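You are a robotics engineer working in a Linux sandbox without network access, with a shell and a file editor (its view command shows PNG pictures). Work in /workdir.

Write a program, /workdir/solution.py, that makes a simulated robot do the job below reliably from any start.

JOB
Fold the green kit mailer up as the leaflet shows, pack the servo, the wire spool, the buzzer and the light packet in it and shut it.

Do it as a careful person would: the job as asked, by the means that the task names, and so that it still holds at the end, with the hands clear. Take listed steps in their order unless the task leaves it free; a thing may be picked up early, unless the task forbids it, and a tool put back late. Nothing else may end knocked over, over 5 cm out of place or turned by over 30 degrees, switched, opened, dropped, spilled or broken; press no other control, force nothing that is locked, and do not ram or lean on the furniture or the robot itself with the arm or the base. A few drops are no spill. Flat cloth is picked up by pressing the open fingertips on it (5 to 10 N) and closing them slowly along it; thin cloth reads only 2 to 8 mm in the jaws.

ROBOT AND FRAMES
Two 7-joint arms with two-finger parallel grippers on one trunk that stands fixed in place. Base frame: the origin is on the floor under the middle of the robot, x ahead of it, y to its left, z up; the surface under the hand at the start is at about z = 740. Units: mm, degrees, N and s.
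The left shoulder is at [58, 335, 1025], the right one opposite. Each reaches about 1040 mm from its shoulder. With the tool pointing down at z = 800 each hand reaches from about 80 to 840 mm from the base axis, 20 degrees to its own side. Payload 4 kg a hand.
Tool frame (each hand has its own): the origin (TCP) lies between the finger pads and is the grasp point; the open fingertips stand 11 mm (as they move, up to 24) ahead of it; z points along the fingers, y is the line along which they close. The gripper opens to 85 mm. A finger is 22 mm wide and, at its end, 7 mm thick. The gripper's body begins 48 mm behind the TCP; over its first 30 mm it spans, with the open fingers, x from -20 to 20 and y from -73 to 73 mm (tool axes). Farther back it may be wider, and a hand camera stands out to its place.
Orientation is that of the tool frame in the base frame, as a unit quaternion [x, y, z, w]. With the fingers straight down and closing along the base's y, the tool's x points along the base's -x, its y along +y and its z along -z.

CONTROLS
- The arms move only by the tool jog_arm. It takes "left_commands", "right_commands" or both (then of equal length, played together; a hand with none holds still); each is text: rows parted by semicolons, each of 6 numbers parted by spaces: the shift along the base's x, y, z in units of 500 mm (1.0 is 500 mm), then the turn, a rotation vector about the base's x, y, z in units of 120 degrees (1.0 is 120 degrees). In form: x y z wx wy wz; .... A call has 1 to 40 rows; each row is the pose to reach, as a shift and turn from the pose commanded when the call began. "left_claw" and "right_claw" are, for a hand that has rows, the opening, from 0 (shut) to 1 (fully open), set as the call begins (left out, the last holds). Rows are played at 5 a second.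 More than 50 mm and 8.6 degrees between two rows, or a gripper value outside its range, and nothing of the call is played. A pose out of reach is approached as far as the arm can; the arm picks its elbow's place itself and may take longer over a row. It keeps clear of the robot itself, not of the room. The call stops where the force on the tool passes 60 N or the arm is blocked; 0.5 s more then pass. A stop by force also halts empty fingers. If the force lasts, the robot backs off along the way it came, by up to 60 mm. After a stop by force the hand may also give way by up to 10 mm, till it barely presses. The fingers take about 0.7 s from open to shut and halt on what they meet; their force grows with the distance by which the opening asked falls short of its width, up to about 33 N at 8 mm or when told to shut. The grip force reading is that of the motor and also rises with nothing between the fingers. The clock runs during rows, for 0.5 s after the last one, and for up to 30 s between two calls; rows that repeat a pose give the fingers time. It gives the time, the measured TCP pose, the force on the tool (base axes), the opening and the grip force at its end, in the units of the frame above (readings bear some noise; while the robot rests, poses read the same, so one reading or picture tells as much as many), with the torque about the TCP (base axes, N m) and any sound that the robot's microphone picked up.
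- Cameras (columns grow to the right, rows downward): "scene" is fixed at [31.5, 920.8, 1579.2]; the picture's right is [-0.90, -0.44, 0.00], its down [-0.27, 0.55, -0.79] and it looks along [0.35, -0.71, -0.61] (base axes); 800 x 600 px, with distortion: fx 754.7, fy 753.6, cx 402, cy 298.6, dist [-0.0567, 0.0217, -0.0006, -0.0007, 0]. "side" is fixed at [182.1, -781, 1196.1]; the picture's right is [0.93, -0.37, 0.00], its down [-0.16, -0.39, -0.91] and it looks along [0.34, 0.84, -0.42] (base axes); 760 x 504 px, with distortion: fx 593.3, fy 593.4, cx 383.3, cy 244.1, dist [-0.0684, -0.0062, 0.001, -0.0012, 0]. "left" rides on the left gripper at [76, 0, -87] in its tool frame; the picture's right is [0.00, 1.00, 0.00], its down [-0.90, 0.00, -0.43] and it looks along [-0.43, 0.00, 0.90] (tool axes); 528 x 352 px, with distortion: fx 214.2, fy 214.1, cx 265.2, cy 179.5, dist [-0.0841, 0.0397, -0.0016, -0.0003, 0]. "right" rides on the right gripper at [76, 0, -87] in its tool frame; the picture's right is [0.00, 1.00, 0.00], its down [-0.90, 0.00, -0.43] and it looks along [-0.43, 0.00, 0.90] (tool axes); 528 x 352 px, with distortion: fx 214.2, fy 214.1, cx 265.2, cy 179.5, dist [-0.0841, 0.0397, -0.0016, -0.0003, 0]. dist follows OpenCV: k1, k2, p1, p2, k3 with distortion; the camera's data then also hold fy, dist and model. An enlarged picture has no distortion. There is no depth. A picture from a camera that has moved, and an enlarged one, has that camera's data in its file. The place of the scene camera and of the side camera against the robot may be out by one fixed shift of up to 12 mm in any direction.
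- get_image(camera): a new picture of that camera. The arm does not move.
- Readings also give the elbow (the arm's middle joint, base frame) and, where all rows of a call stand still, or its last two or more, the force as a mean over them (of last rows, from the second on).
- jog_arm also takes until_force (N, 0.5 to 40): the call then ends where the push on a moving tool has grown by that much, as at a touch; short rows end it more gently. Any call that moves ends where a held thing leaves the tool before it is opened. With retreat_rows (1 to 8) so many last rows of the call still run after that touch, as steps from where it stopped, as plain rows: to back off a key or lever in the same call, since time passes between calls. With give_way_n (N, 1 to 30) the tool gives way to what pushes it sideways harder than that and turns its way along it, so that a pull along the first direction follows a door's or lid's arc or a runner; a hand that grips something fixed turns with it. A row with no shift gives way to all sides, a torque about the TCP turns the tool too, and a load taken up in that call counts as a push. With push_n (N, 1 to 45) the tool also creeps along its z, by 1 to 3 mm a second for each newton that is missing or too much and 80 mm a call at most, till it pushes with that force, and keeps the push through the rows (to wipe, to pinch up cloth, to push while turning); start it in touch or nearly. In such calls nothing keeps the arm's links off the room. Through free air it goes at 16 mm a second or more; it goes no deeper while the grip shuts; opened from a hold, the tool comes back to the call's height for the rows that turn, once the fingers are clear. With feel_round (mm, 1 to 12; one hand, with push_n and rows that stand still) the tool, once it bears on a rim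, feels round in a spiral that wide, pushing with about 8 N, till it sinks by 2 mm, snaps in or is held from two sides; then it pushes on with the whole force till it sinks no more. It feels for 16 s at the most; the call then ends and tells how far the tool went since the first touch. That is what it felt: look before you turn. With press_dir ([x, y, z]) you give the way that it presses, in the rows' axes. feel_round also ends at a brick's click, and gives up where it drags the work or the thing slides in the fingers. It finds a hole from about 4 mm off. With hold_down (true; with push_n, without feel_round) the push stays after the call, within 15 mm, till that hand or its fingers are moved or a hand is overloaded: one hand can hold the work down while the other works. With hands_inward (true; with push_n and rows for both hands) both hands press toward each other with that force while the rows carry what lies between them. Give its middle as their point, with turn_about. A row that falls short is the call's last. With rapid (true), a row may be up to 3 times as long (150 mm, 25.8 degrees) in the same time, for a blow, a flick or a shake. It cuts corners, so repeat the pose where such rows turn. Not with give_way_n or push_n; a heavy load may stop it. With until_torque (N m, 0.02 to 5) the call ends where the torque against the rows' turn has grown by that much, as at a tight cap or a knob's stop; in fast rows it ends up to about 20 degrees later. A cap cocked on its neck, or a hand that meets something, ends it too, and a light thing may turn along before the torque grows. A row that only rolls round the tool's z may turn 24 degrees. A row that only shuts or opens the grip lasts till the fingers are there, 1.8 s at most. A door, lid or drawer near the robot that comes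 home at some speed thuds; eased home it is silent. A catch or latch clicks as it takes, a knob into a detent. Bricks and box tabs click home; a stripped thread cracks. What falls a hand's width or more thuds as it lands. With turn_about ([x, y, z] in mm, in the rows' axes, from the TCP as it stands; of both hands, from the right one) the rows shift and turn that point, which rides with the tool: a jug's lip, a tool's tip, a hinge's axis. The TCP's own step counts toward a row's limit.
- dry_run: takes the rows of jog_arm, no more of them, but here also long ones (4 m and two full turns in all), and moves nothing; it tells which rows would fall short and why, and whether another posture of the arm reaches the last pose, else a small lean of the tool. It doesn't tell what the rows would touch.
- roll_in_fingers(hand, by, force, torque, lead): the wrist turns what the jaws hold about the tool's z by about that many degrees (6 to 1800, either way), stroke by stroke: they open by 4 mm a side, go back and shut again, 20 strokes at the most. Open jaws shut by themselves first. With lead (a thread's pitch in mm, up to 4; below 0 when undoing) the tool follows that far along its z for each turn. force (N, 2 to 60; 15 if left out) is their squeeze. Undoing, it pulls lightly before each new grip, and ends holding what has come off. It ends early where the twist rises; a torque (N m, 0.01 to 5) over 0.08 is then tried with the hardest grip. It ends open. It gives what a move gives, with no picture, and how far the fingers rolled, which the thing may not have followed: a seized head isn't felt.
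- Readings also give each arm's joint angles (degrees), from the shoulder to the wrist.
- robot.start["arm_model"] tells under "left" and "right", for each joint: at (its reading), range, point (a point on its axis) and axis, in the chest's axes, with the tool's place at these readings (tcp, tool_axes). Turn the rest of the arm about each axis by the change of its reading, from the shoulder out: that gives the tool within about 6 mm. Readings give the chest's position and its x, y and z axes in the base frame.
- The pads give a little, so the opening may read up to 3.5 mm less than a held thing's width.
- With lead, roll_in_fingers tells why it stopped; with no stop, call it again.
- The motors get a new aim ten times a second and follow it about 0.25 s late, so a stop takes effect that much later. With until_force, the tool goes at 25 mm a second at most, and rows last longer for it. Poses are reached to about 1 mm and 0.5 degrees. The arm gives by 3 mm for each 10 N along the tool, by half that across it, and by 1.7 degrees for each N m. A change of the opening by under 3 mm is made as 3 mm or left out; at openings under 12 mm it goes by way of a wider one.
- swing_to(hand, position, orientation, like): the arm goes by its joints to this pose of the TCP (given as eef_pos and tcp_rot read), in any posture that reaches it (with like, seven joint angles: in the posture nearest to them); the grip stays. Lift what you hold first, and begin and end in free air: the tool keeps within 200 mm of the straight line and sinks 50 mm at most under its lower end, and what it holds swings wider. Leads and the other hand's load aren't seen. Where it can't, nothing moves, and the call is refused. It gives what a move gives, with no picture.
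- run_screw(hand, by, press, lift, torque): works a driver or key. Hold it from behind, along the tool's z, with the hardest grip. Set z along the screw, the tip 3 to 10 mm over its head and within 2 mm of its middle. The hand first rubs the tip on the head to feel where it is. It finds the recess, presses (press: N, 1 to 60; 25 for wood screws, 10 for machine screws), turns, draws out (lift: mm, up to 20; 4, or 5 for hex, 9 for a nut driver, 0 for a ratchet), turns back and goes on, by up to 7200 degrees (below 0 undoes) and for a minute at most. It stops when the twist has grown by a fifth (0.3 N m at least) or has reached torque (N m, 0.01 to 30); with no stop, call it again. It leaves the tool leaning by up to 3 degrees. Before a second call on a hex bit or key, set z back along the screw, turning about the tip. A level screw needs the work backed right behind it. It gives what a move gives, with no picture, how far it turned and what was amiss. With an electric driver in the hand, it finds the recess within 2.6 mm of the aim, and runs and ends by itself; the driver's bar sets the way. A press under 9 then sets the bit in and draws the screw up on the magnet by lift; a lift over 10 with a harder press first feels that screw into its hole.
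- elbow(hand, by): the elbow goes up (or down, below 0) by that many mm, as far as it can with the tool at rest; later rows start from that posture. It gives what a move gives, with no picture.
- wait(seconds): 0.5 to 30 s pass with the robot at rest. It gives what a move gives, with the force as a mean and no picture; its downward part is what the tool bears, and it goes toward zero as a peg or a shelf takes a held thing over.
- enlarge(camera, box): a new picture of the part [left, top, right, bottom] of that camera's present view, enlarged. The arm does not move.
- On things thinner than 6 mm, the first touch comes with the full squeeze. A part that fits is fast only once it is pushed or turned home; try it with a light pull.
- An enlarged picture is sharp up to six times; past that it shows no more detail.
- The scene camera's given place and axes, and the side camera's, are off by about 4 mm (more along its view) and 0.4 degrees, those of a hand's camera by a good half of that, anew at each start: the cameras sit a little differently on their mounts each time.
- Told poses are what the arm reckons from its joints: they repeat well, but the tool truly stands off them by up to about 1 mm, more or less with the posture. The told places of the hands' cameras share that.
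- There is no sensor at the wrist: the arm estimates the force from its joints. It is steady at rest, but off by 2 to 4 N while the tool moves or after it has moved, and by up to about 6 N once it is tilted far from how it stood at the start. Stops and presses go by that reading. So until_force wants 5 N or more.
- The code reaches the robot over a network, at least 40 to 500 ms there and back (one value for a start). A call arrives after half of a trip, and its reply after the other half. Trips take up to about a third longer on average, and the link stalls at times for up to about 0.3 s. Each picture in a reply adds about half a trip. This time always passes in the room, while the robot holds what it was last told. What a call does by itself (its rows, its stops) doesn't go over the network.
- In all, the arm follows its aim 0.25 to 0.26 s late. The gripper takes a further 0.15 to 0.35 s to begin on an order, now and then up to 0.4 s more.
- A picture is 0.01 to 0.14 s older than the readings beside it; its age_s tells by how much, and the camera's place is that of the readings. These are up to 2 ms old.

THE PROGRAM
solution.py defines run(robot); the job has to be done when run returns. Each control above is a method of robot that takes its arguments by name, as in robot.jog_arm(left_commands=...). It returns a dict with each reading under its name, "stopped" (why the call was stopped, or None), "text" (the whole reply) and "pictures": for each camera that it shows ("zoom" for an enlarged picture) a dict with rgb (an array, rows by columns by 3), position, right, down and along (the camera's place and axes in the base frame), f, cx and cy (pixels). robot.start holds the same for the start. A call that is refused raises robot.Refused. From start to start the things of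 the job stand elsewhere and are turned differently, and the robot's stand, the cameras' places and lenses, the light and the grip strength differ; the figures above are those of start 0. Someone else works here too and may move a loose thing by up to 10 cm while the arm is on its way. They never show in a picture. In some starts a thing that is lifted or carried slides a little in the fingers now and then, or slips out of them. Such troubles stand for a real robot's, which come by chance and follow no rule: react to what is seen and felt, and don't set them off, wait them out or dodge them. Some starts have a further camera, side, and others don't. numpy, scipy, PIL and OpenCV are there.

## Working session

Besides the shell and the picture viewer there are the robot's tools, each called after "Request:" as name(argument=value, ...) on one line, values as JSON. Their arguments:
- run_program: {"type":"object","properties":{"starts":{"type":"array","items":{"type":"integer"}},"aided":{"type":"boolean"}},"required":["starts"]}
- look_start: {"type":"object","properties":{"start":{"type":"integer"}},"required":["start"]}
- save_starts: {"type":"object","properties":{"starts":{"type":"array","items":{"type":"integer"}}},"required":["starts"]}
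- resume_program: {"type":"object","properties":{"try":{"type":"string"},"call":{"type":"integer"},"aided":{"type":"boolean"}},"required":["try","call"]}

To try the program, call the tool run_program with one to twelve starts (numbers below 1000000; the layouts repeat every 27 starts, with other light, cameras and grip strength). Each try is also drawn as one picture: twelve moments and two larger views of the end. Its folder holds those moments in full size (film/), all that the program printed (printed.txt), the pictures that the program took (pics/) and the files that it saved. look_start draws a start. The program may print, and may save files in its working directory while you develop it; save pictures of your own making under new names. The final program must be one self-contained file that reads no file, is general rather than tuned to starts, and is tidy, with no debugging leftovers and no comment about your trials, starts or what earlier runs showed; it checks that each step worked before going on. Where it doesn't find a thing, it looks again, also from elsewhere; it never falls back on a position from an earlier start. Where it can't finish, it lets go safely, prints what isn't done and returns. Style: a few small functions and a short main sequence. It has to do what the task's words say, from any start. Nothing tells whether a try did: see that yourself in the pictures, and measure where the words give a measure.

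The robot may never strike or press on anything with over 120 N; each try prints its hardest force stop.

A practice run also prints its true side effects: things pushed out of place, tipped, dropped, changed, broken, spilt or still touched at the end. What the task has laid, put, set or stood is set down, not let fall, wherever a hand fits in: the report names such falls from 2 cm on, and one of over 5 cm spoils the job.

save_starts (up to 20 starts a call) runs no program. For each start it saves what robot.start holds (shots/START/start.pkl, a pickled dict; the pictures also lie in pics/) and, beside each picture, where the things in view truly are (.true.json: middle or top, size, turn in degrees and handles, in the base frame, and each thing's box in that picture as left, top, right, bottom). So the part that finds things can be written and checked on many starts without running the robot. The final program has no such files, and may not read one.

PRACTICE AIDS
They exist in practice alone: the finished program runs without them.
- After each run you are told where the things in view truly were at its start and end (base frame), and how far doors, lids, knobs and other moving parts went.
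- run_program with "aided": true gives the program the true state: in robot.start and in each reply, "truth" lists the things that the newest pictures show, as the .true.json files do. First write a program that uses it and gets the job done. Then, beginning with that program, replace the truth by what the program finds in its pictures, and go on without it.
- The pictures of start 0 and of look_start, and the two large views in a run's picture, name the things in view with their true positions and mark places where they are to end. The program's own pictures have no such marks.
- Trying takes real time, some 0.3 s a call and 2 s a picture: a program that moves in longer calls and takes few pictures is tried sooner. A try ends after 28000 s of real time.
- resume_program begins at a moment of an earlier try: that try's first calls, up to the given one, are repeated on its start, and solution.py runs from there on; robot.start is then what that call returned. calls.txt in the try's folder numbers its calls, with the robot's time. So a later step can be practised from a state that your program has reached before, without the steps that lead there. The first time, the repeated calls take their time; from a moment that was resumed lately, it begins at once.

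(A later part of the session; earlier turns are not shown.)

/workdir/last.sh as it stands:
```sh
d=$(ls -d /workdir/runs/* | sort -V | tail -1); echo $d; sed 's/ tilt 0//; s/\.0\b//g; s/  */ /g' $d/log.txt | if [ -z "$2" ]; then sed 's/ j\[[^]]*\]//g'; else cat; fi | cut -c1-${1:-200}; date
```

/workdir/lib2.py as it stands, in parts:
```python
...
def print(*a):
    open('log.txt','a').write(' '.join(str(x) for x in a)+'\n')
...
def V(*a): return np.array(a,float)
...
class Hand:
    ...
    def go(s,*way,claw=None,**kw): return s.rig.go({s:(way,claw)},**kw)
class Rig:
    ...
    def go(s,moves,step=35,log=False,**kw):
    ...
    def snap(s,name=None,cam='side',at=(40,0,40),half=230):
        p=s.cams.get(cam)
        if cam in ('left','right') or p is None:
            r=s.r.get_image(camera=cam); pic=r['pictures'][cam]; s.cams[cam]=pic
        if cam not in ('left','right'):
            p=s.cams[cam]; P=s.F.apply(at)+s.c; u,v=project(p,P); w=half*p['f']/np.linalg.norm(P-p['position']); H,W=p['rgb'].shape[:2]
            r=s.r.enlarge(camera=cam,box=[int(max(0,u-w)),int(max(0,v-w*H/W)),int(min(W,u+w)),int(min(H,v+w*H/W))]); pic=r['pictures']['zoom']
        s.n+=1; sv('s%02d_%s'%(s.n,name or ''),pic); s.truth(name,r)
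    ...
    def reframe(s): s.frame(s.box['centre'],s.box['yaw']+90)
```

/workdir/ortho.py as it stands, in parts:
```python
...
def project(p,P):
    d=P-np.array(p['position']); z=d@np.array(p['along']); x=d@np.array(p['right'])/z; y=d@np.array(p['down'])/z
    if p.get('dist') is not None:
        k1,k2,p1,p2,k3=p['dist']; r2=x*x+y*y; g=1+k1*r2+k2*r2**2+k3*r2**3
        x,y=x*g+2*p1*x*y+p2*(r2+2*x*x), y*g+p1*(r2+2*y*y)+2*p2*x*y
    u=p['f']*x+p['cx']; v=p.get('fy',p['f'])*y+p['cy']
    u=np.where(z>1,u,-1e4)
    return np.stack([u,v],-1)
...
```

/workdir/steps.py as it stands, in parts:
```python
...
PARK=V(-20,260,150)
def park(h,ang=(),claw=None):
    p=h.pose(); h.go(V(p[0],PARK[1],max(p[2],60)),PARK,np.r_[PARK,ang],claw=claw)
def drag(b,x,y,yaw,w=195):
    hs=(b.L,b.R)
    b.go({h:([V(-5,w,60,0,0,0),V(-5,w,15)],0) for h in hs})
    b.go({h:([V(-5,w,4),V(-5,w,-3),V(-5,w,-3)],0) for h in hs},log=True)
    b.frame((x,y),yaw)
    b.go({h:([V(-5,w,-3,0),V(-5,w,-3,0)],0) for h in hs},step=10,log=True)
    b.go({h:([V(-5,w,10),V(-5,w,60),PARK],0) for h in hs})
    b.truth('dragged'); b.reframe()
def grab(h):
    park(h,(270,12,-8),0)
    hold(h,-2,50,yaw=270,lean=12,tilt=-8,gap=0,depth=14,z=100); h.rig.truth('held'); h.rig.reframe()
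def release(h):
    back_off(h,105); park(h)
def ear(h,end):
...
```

Request:
resume_program(try="016_start24", call=5, aided=true)

```text
start 24: the program ran to its end; ended at 143 s after 50 calls; force stops 0; side effects: none; picture: runs/039_start24/film.png
truly, at the start (base frame, mm): green kit mailer middle [317.0, 10.0, 741.0], turned -89.0 degrees; servo middle [415.0, 286.0, 749.0], turned 97.0 degrees; green kit mailer inside top [321.0, 11.0, 743.0], turned -89.0 degrees; wire spool middle [531.0, 265.0, 750.0], turned -140.0 degrees; buzzer middle [606.0, -196.0, 748.0], turned 93.0 degrees; light packet middle [487.0, -267.0, 749.0], turned 116.0 degrees; green kit mailer right lid wing middle [493.0, -97.0, 741.0], turned to 0.0 degrees (shut 90.0, open 0.0); green kit mailer left lid wing middle [490.0, 123.0, 741.0], turned to 0.0 degrees (shut 90.0, open 0.0); green kit mailer right back ear middle [405.0, -108.0, 741.0], turned to 0.0 degrees (shut 90.0, open 0.0); green kit mailer left back ear middle [402.0, 132.0, 741.0], turned to 0.0 degrees (shut 90.0, open 0.0); green kit mailer right inner wall middle [319.0, -189.0, 741.0], turned to 0.0 degrees (shut 90.0, open 0.0); green kit mailer right wall top middle [319.0, -154.0, 741.0], turned to 0.0 degrees (shut 90.0, open 0.0); green kit mailer left inner wall middle [314.0, 210.0, 741.0], turned to 0.0 degrees (shut 90.0, open 0.0); green kit mailer right outer wall middle [318.0, -120.0, 741.0], turned to -0.0 degrees (shut 90.0, open 0.0); green kit mailer left wall top middle [314.0, 175.0, 741.0], turned to 0.0 degrees (shut 90.0, open 0.0); green kit mailer lid middle [491.0, 13.0, 741.0], turned to -0.0 degrees (shut 90.0, open 0.0)
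truly, at the end (base frame, mm): green kit mailer middle [317.0, 3.0, 742.0], turned -90.0 degrees; servo middle [415.0, 286.0, 749.0], turned 97.0 degrees; green kit mailer inside top [321.0, 3.0, 743.0], turned -90.0 degrees; wire spool middle [531.0, 265.0, 750.0], turned -140.0 degrees; buzzer middle [606.0, -196.0, 748.0], turned 93.0 degrees; light packet middle [487.0, -267.0, 749.0], turned 116.0 degrees; green kit mailer left inner wall middle [318.0, 203.0, 742.0], turned to 0.5 degrees (shut 90.0, open 0.0); green kit mailer left lid wing middle [362.0, 113.0, 859.0], turned to -0.0 degrees (shut 90.0, open 0.0); green kit mailer left wall top middle [318.0, 168.0, 742.0], turned to -0.5 degrees (shut 90.0, open 0.0); green kit mailer left outer wall middle [318.0, 133.0, 742.0], turned to 0.0 degrees (shut 90.0, open 0.0); green kit mailer left back ear middle [386.0, 118.0, 773.0], turned to -36.4 degrees (shut 90.0, open 0.0); green kit mailer left front ear middle [243.0, 120.0, 769.0], turned to -30.7 degrees (shut 90.0, open 0.0); green kit mailer right back ear middle [385.0, -112.0, 773.0], turned to -36.4 degrees (shut 90.0, open 0.0); green kit mailer right inner wall middle [316.0, -196.0, 742.0], turned to -0.1 degrees (shut 90.0, open 0.0); green kit mailer right lid wing middle [361.0, -107.0, 859.0], turned to -0.0 degrees (shut 90.0, open 0.0); green kit mailer right wall top middle [317.0, -161.0, 742.0], turned to 0.6 degrees (shut 90.0, open 0.0)
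truly, parts that move: green kit mailer right lid wing turns from 90 (shut) to 0 (open) degrees: 0 at the start, -0.1 to 8 on the way, -0 at the end; green kit mailer left lid wing turns from 90 (shut) to 0 (open) degrees: 0 at the start, 0 to 0 on the way, -0 at the end; green kit mailer right back ear turns from 90 (shut) to 0 (open) degrees: 0 at the start, -68.8 to 0 on the way, -36.4 at the end; green kit mailer left back ear turns from 90 (shut) to 0 (open) degrees: 0 at the start, -68.8 to 0.2 on the way, -36.4 at the end; green kit mailer right inner wall turns from 90 (shut) to 0 (open) degrees: 0 at the start, -0.1 to 0 on the way, -0.1 at the end; green kit mailer right wall top turns from 90 (shut) to 0 (open) degrees: 0 at the start, 0 to 0.7 on the way, 0.6 at the end; green kit mailer left inner wall turns from 90 (shut) to 0 (open) degrees: 0 at the start, 0 to 0.6 on the way, 0.5 at the end; green kit mailer right outer wall turns from 90 (shut) to 0 (open) degrees: -0 at the start, -0.1 to -0 on the way, 0 at the end
```

```bash
cd /workdir && ./last.sh 150
```

```text
/workdir/runs/039_start24
 T s box [320, 3, 742] yaw 0
18 l 9.4 15.2 -5.7 180 -0 24 F[ 4 6 35] g86
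 T box [320, 3, 741] yaw 0
27 r -75.2 23.9 -12 90 0 -2 F[-14 0 15] g86
[-7.2 -1.1 5. ] -0.8
29 r -65.9 25.1 19.1 90 0 -2 F[-15 -2 1] g86
 T lifted box [321, 2, 741] yaw 1; FW 30
[-7.8 0.1 -0.2]
 T rest box [321, 2, 741] yaw 1; FW 10
 T 90 box [321, 2, 741] yaw 1; FW 88
43 r -23.5 24.4 30.7 0 0 -8 F[-3 2 15] g0
 T 153 box [321, 2, 741] yaw 1; FW 146; RFE -24; LFE -24
44 r -21.3 24.5 26.1 0 0 -8 F[ 2 0 16] g0
 T insist box [321, 2, 741] yaw 1; FW 151; RFE -42; LFE -42
45 r -25.4 23.3 21.4 0 0 -8 F[ 1 -2 11] g0
 T insist box [321, 2, 741] yaw 1; FW 154; RFE -54; LFE -54
 T front done box [321, 2, 741] yaw 1; FW 92; LFE -31; RFE -31
 T box [321, 2, 741] yaw 1; FW 92; RFE -31
69 l -5.6 -14.5 -8.9 -0 0 -12 F[-6 6 33] g86
 T box [321, 2, 741] yaw 1; FW 92; RFE -31; LFE -31
 T 35 box [321, 2, 741] yaw 0; RLW 6; FW 92; BW 33; L 15; RFE -31; LFE -31
 T rest box [321, 2, 741] yaw 0; FW 92; BW 10; RFE -31; LFE -31
 T 70 box [321, 2, 741] yaw 0; RLW 4; FW 92; BW 71; RFE -31; L 10; LFE -31
 T rest box [321, 2, 741] yaw 0; FW 92; BW 30; RFE -31; LFE -31
106 l 0.2 202.4 -3.4 270 7 0 F[-3 5 39] g65
 T box [319, 3, 742] yaw 0; LFE -31; BW 29
109 r -57.4 100.9 60.7 90 15 2 F[ 2 -2 0] g85
 T 130 box [317, 3, 742] yaw -1; RLW 8; RFE -31; LFE -31; L 5
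 T back half box [317, 3, 742] yaw -1; LFE -31; FW 91; BW 61
 T 90 box [318, 3, 742] yaw 0; BW 90; LFE -31
 T b box [318, 3, 742] yaw 0; BW 90; LFE -31
125 r 28.8 28.2 32.8 180 0 7 F[ 4 0 16] g0
 T 153 box [317, 3, 741] yaw 0; BW 141; LBE -7; FW 91; RBE -7; LFE -31
126 r 26.4 28.1 29 180 0 7 F[ 4 0 23] g0
 T insist box [317, 3, 741] yaw 0; BW 146; FW 91; LBE -20; RBE -20; LFE -31
128 r 24.9 28.2 26.5 180 1 7 F[ 3 -2 27] g0
 T insist box [317, 3, 741] yaw 0; BW 150; FW 91; RBE -29; LBE -29; LFE -31
129 r 23.9 28.1 25 180 1 7 F[ 3 -4 28] g0
 T insist box [317, 3, 741] yaw 0; BW 151; L -2; RBE -36; FW 89; LBE -36
 T b box [317, 3, 741] yaw 0; BW 152; L -3; RBE -38; FW 88; LBE -38
 T back done box [317, 3, 742] yaw 0; LBE -36; LFE -31; RBE -36
 T b box [317, 3, 742] yaw 0; LBE -36; LFE -31; RBE -36
142 l -2.7 206.6 37.5 272 8 -0 F[0 0 0] g58 stopped in row 3 (left hand): the held thing left the tool; the commanded pose is now the measured one
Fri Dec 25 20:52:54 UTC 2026
```

```bash
cd /workdir && tail -3 runs/039_start24/calls.txt; cat > exp.py <<'E'
def run(robot):
    b=Rig(robot); L,R=b.L,b.R; L.yaw=270; R.yaw=180; b.snap('s',at=(0,0,30),half=300); b.reframe()
    L.go(V(0,215,110))
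    b.go({L:([PARK,np.r_[PARK,0,0,0]],0),R:([PARK,np.r_[PARK,0,0,0]],0)})
    drag(b,430,0,0)
    grab(L); ear(R,-1); ear(R,1); park(R); release(L)
    grab(R); ear(L,-1); ear(L,1); park(L,(0,0,0)); b.snap('ears',at=(0,0,30),half=200)
E
cat lib2.py steps.py exp.py > solution.py
```

```text
53 140.3 s enlarge
54 141.7 s jog_arm
55 142.8 s jog_arm
```

```bash
cd /workdir && python3 - <<'E'
import json,pickle,cv2,numpy as np
rows=[]
for name in ['servo','wire spool','buzzer','light packet']:
    c=[]
    for n in range(27):
        d=None
        for cam in ('left','right','side'):
            try: T=json.load(open(f'shots/{n}/pics/000_{cam}.true.json'))['things']
            except FileNotFoundError: continue
            for t in T:
                if t['name']==name:
                    bx=[v for k,v in t.items() if 'box' in k][0]
                    c.append(((bx[2]-bx[0])*(bx[3]-bx[1]),n,cam,bx,t))
    c.sort(key=lambda x:-x[0]); ims=[]
    print(c[0][4])
    for _,n,cam,bx,t in c[:6]:
        im=pickle.load(open(f'shots/{n}/start.pkl','rb'))['pictures'][cam]['rgb'][:,:,::-1]
        cx,cy=(bx[0]+bx[2])/2,(bx[1]+bx[3])/2
        ims.append(cv2.warpAffine(im,np.array([[2.5,0,100-2.5*cx],[0,2.5,85-2.5*cy]]),(200,170),flags=cv2.INTER_CUBIC))
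    rows.append(np.hstack(ims))
cv2.imwrite('pics/m.png',np.vstack(rows))
E
```

```text
Traceback (most recent call last):
  File "<stdin>", line 12, in <module>
IndexError: list index out of range
```

View /workdir/pics/m.png

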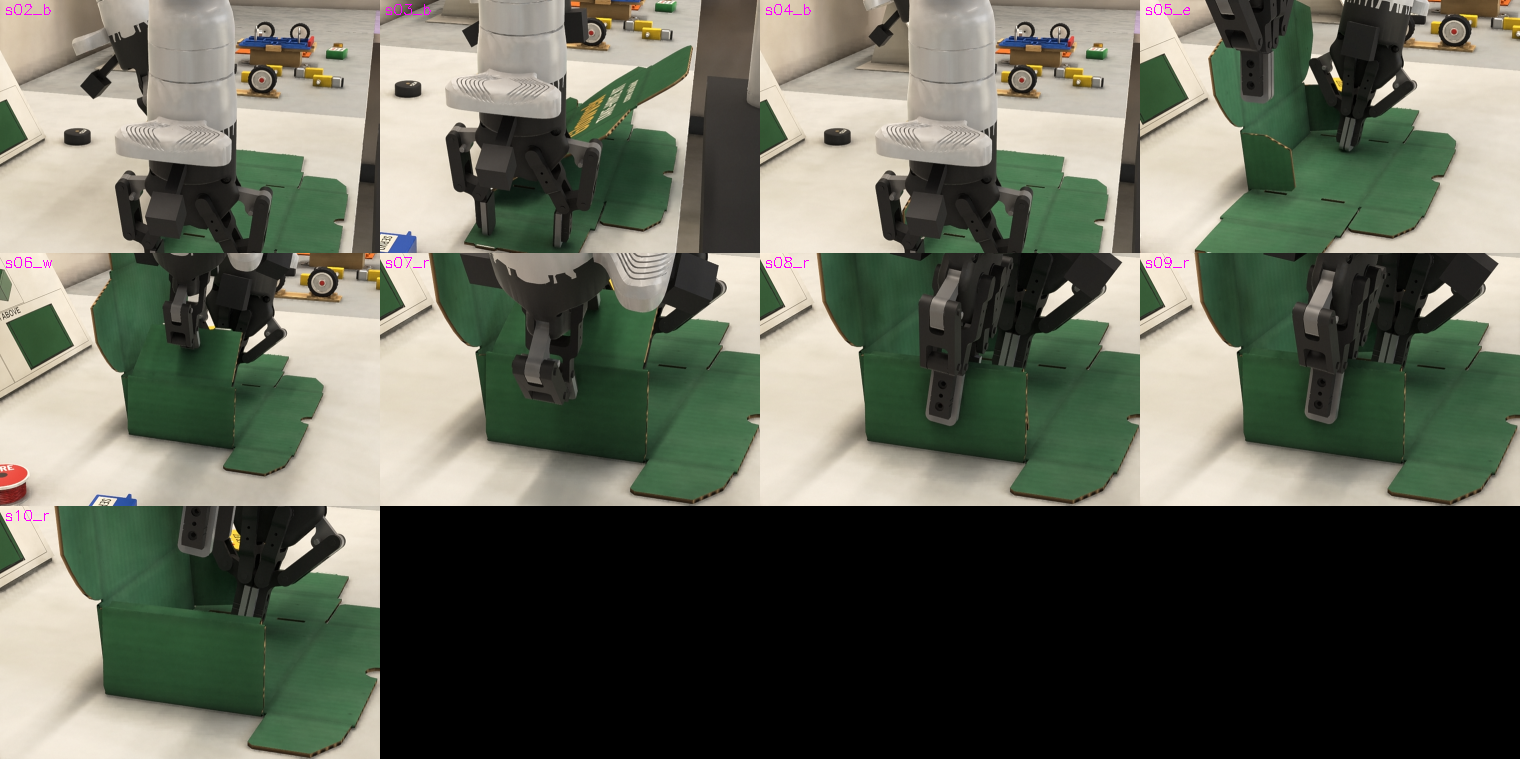

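```bash
cd /workdir && python3 - <<'E'
import json,pickle,cv2,numpy as np
rows=[]
for name in ['servo','wire spool','buzzer','light packet']:
    c=[]
    for n in range(27):
        for cam in ('left','right','side'):
            try: T=json.load(open(f'shots/{n}/pics/000_{cam}.true.json'))['things']
            except FileNotFoundError: continue
            for t in T:
                if t['name']==name:
                    bx=[v for k,v in t.items() if isinstance(v,list) and len(v)==4][0]
                    c.append(((bx[2]-bx[0])*(bx[3]-bx[1]),n,cam,bx,t))
    c.sort(key=lambda x:-x[0]); ims=[]
    print(c[0][4])
    for _,n,cam,bx,t in c[:6]:
        im=pickle.load(open(f'shots/{n}/start.pkl','rb'))['pictures'][cam]['rgb'][:,:,::-1]
        cx,cy=(bx[0]+bx[2])/2,(bx[1]+bx[3])/2
        ims.append(cv2.warpAffine(im,np.array([[2.5,0,100-2.5*cx],[0,2.5,85-2.5*cy]]),(200,170),flags=cv2.INTER_CUBIC))
    rows.append(np.hstack(ims))
cv2.imwrite('pics/m.png',np.vstack(rows))
E
```

```text
Traceback (most recent call last):
  File "<stdin>", line 11, in <module>
IndexError: list index out of range
```

View /workdir/pics/m.png

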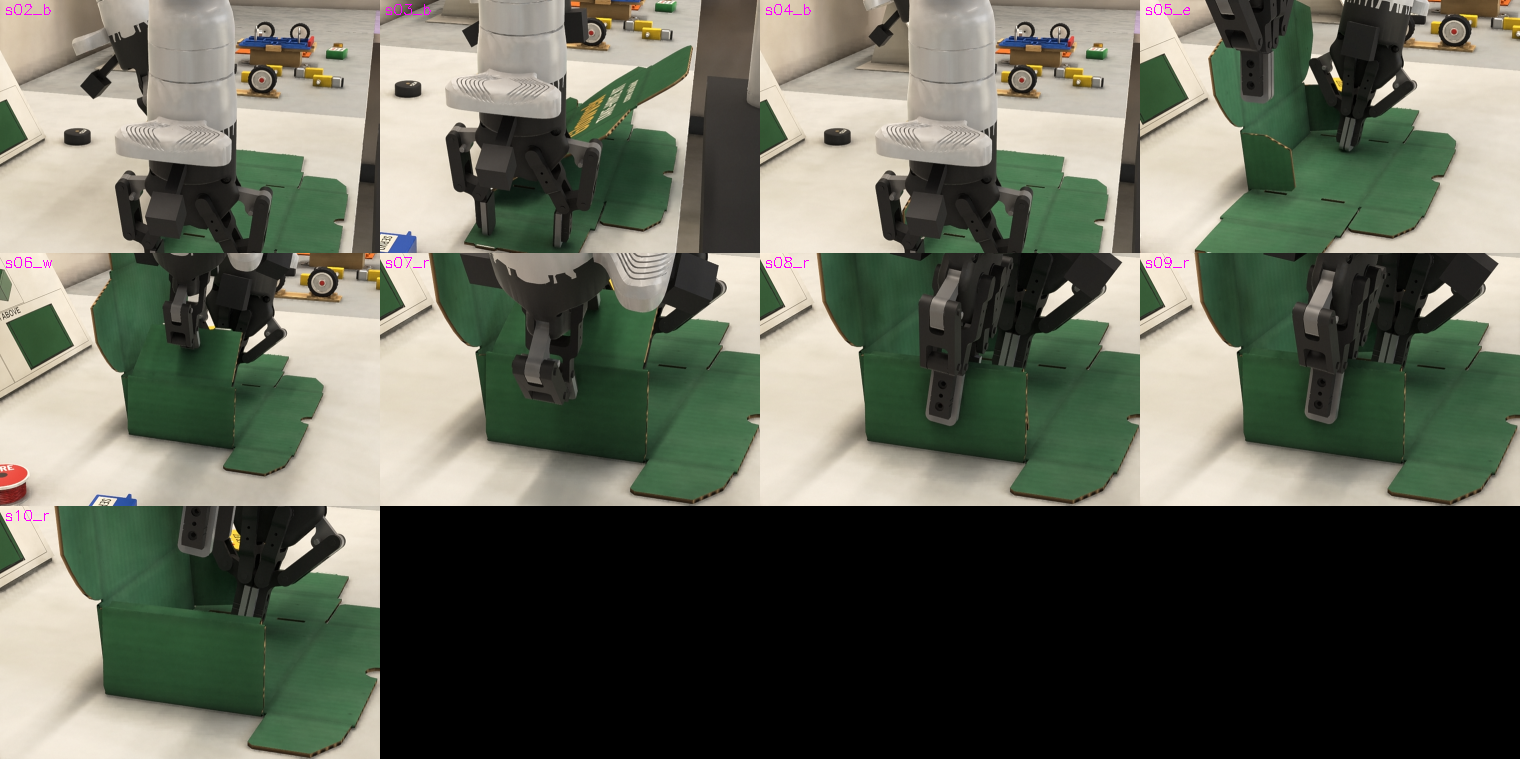

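```bash
cd /workdir && python3 - <<'E'
import json,pickle,cv2,numpy as np
from ortho import project
print([t for t in json.load(open('shots/24/pics/000_left.true.json'))['things'] if t['name']=='servo'])
rows=[]
for name in ['servo','wire spool','buzzer','light packet']:
    c=[]
    for n in range(27):
        P=pickle.load(open(f'shots/{n}/start.pkl','rb'))['pictures']
        for cam in ('left','right','side'):
            if cam not in P: continue
            for t in json.load(open(f'shots/{n}/pics/000_{cam}.true.json'))['things']:
                if t['name']==name:
                    p=P[cam]; C=np.array(t['centre']); uv=project(p,C); H,W=p['rgb'].shape[:2]
                    if 40<uv[0]<W-40 and 35<uv[1]<H-35: c.append((p['f']/np.linalg.norm(C-p['position']),uv,p['rgb']))
    c.sort(key=lambda x:-x[0]); ims=[]
    for s,(cx,cy),im in c[:6]:
        k=2/s
        ims.append(cv2.warpAffine(im[:,:,::-1],np.array([[k,0,100-k*cx],[0,k,85-k*cy]]),(200,170),flags=cv2.INTER_CUBIC))
    rows.append(np.hstack(ims))
cv2.imwrite('pics/m.png',np.vstack(rows)); print('ok')
E
```

```text
[{'name': 'servo', 'centre': [415.0, 286.0, 749.0], 'size': [54.0, 43.0, 19.0], 'yaw': 97.0, 'tilt': 0, 'foot_top_z': [740.0, 759.0], 'box': [291, 59, 332, 95]}]
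ok
```

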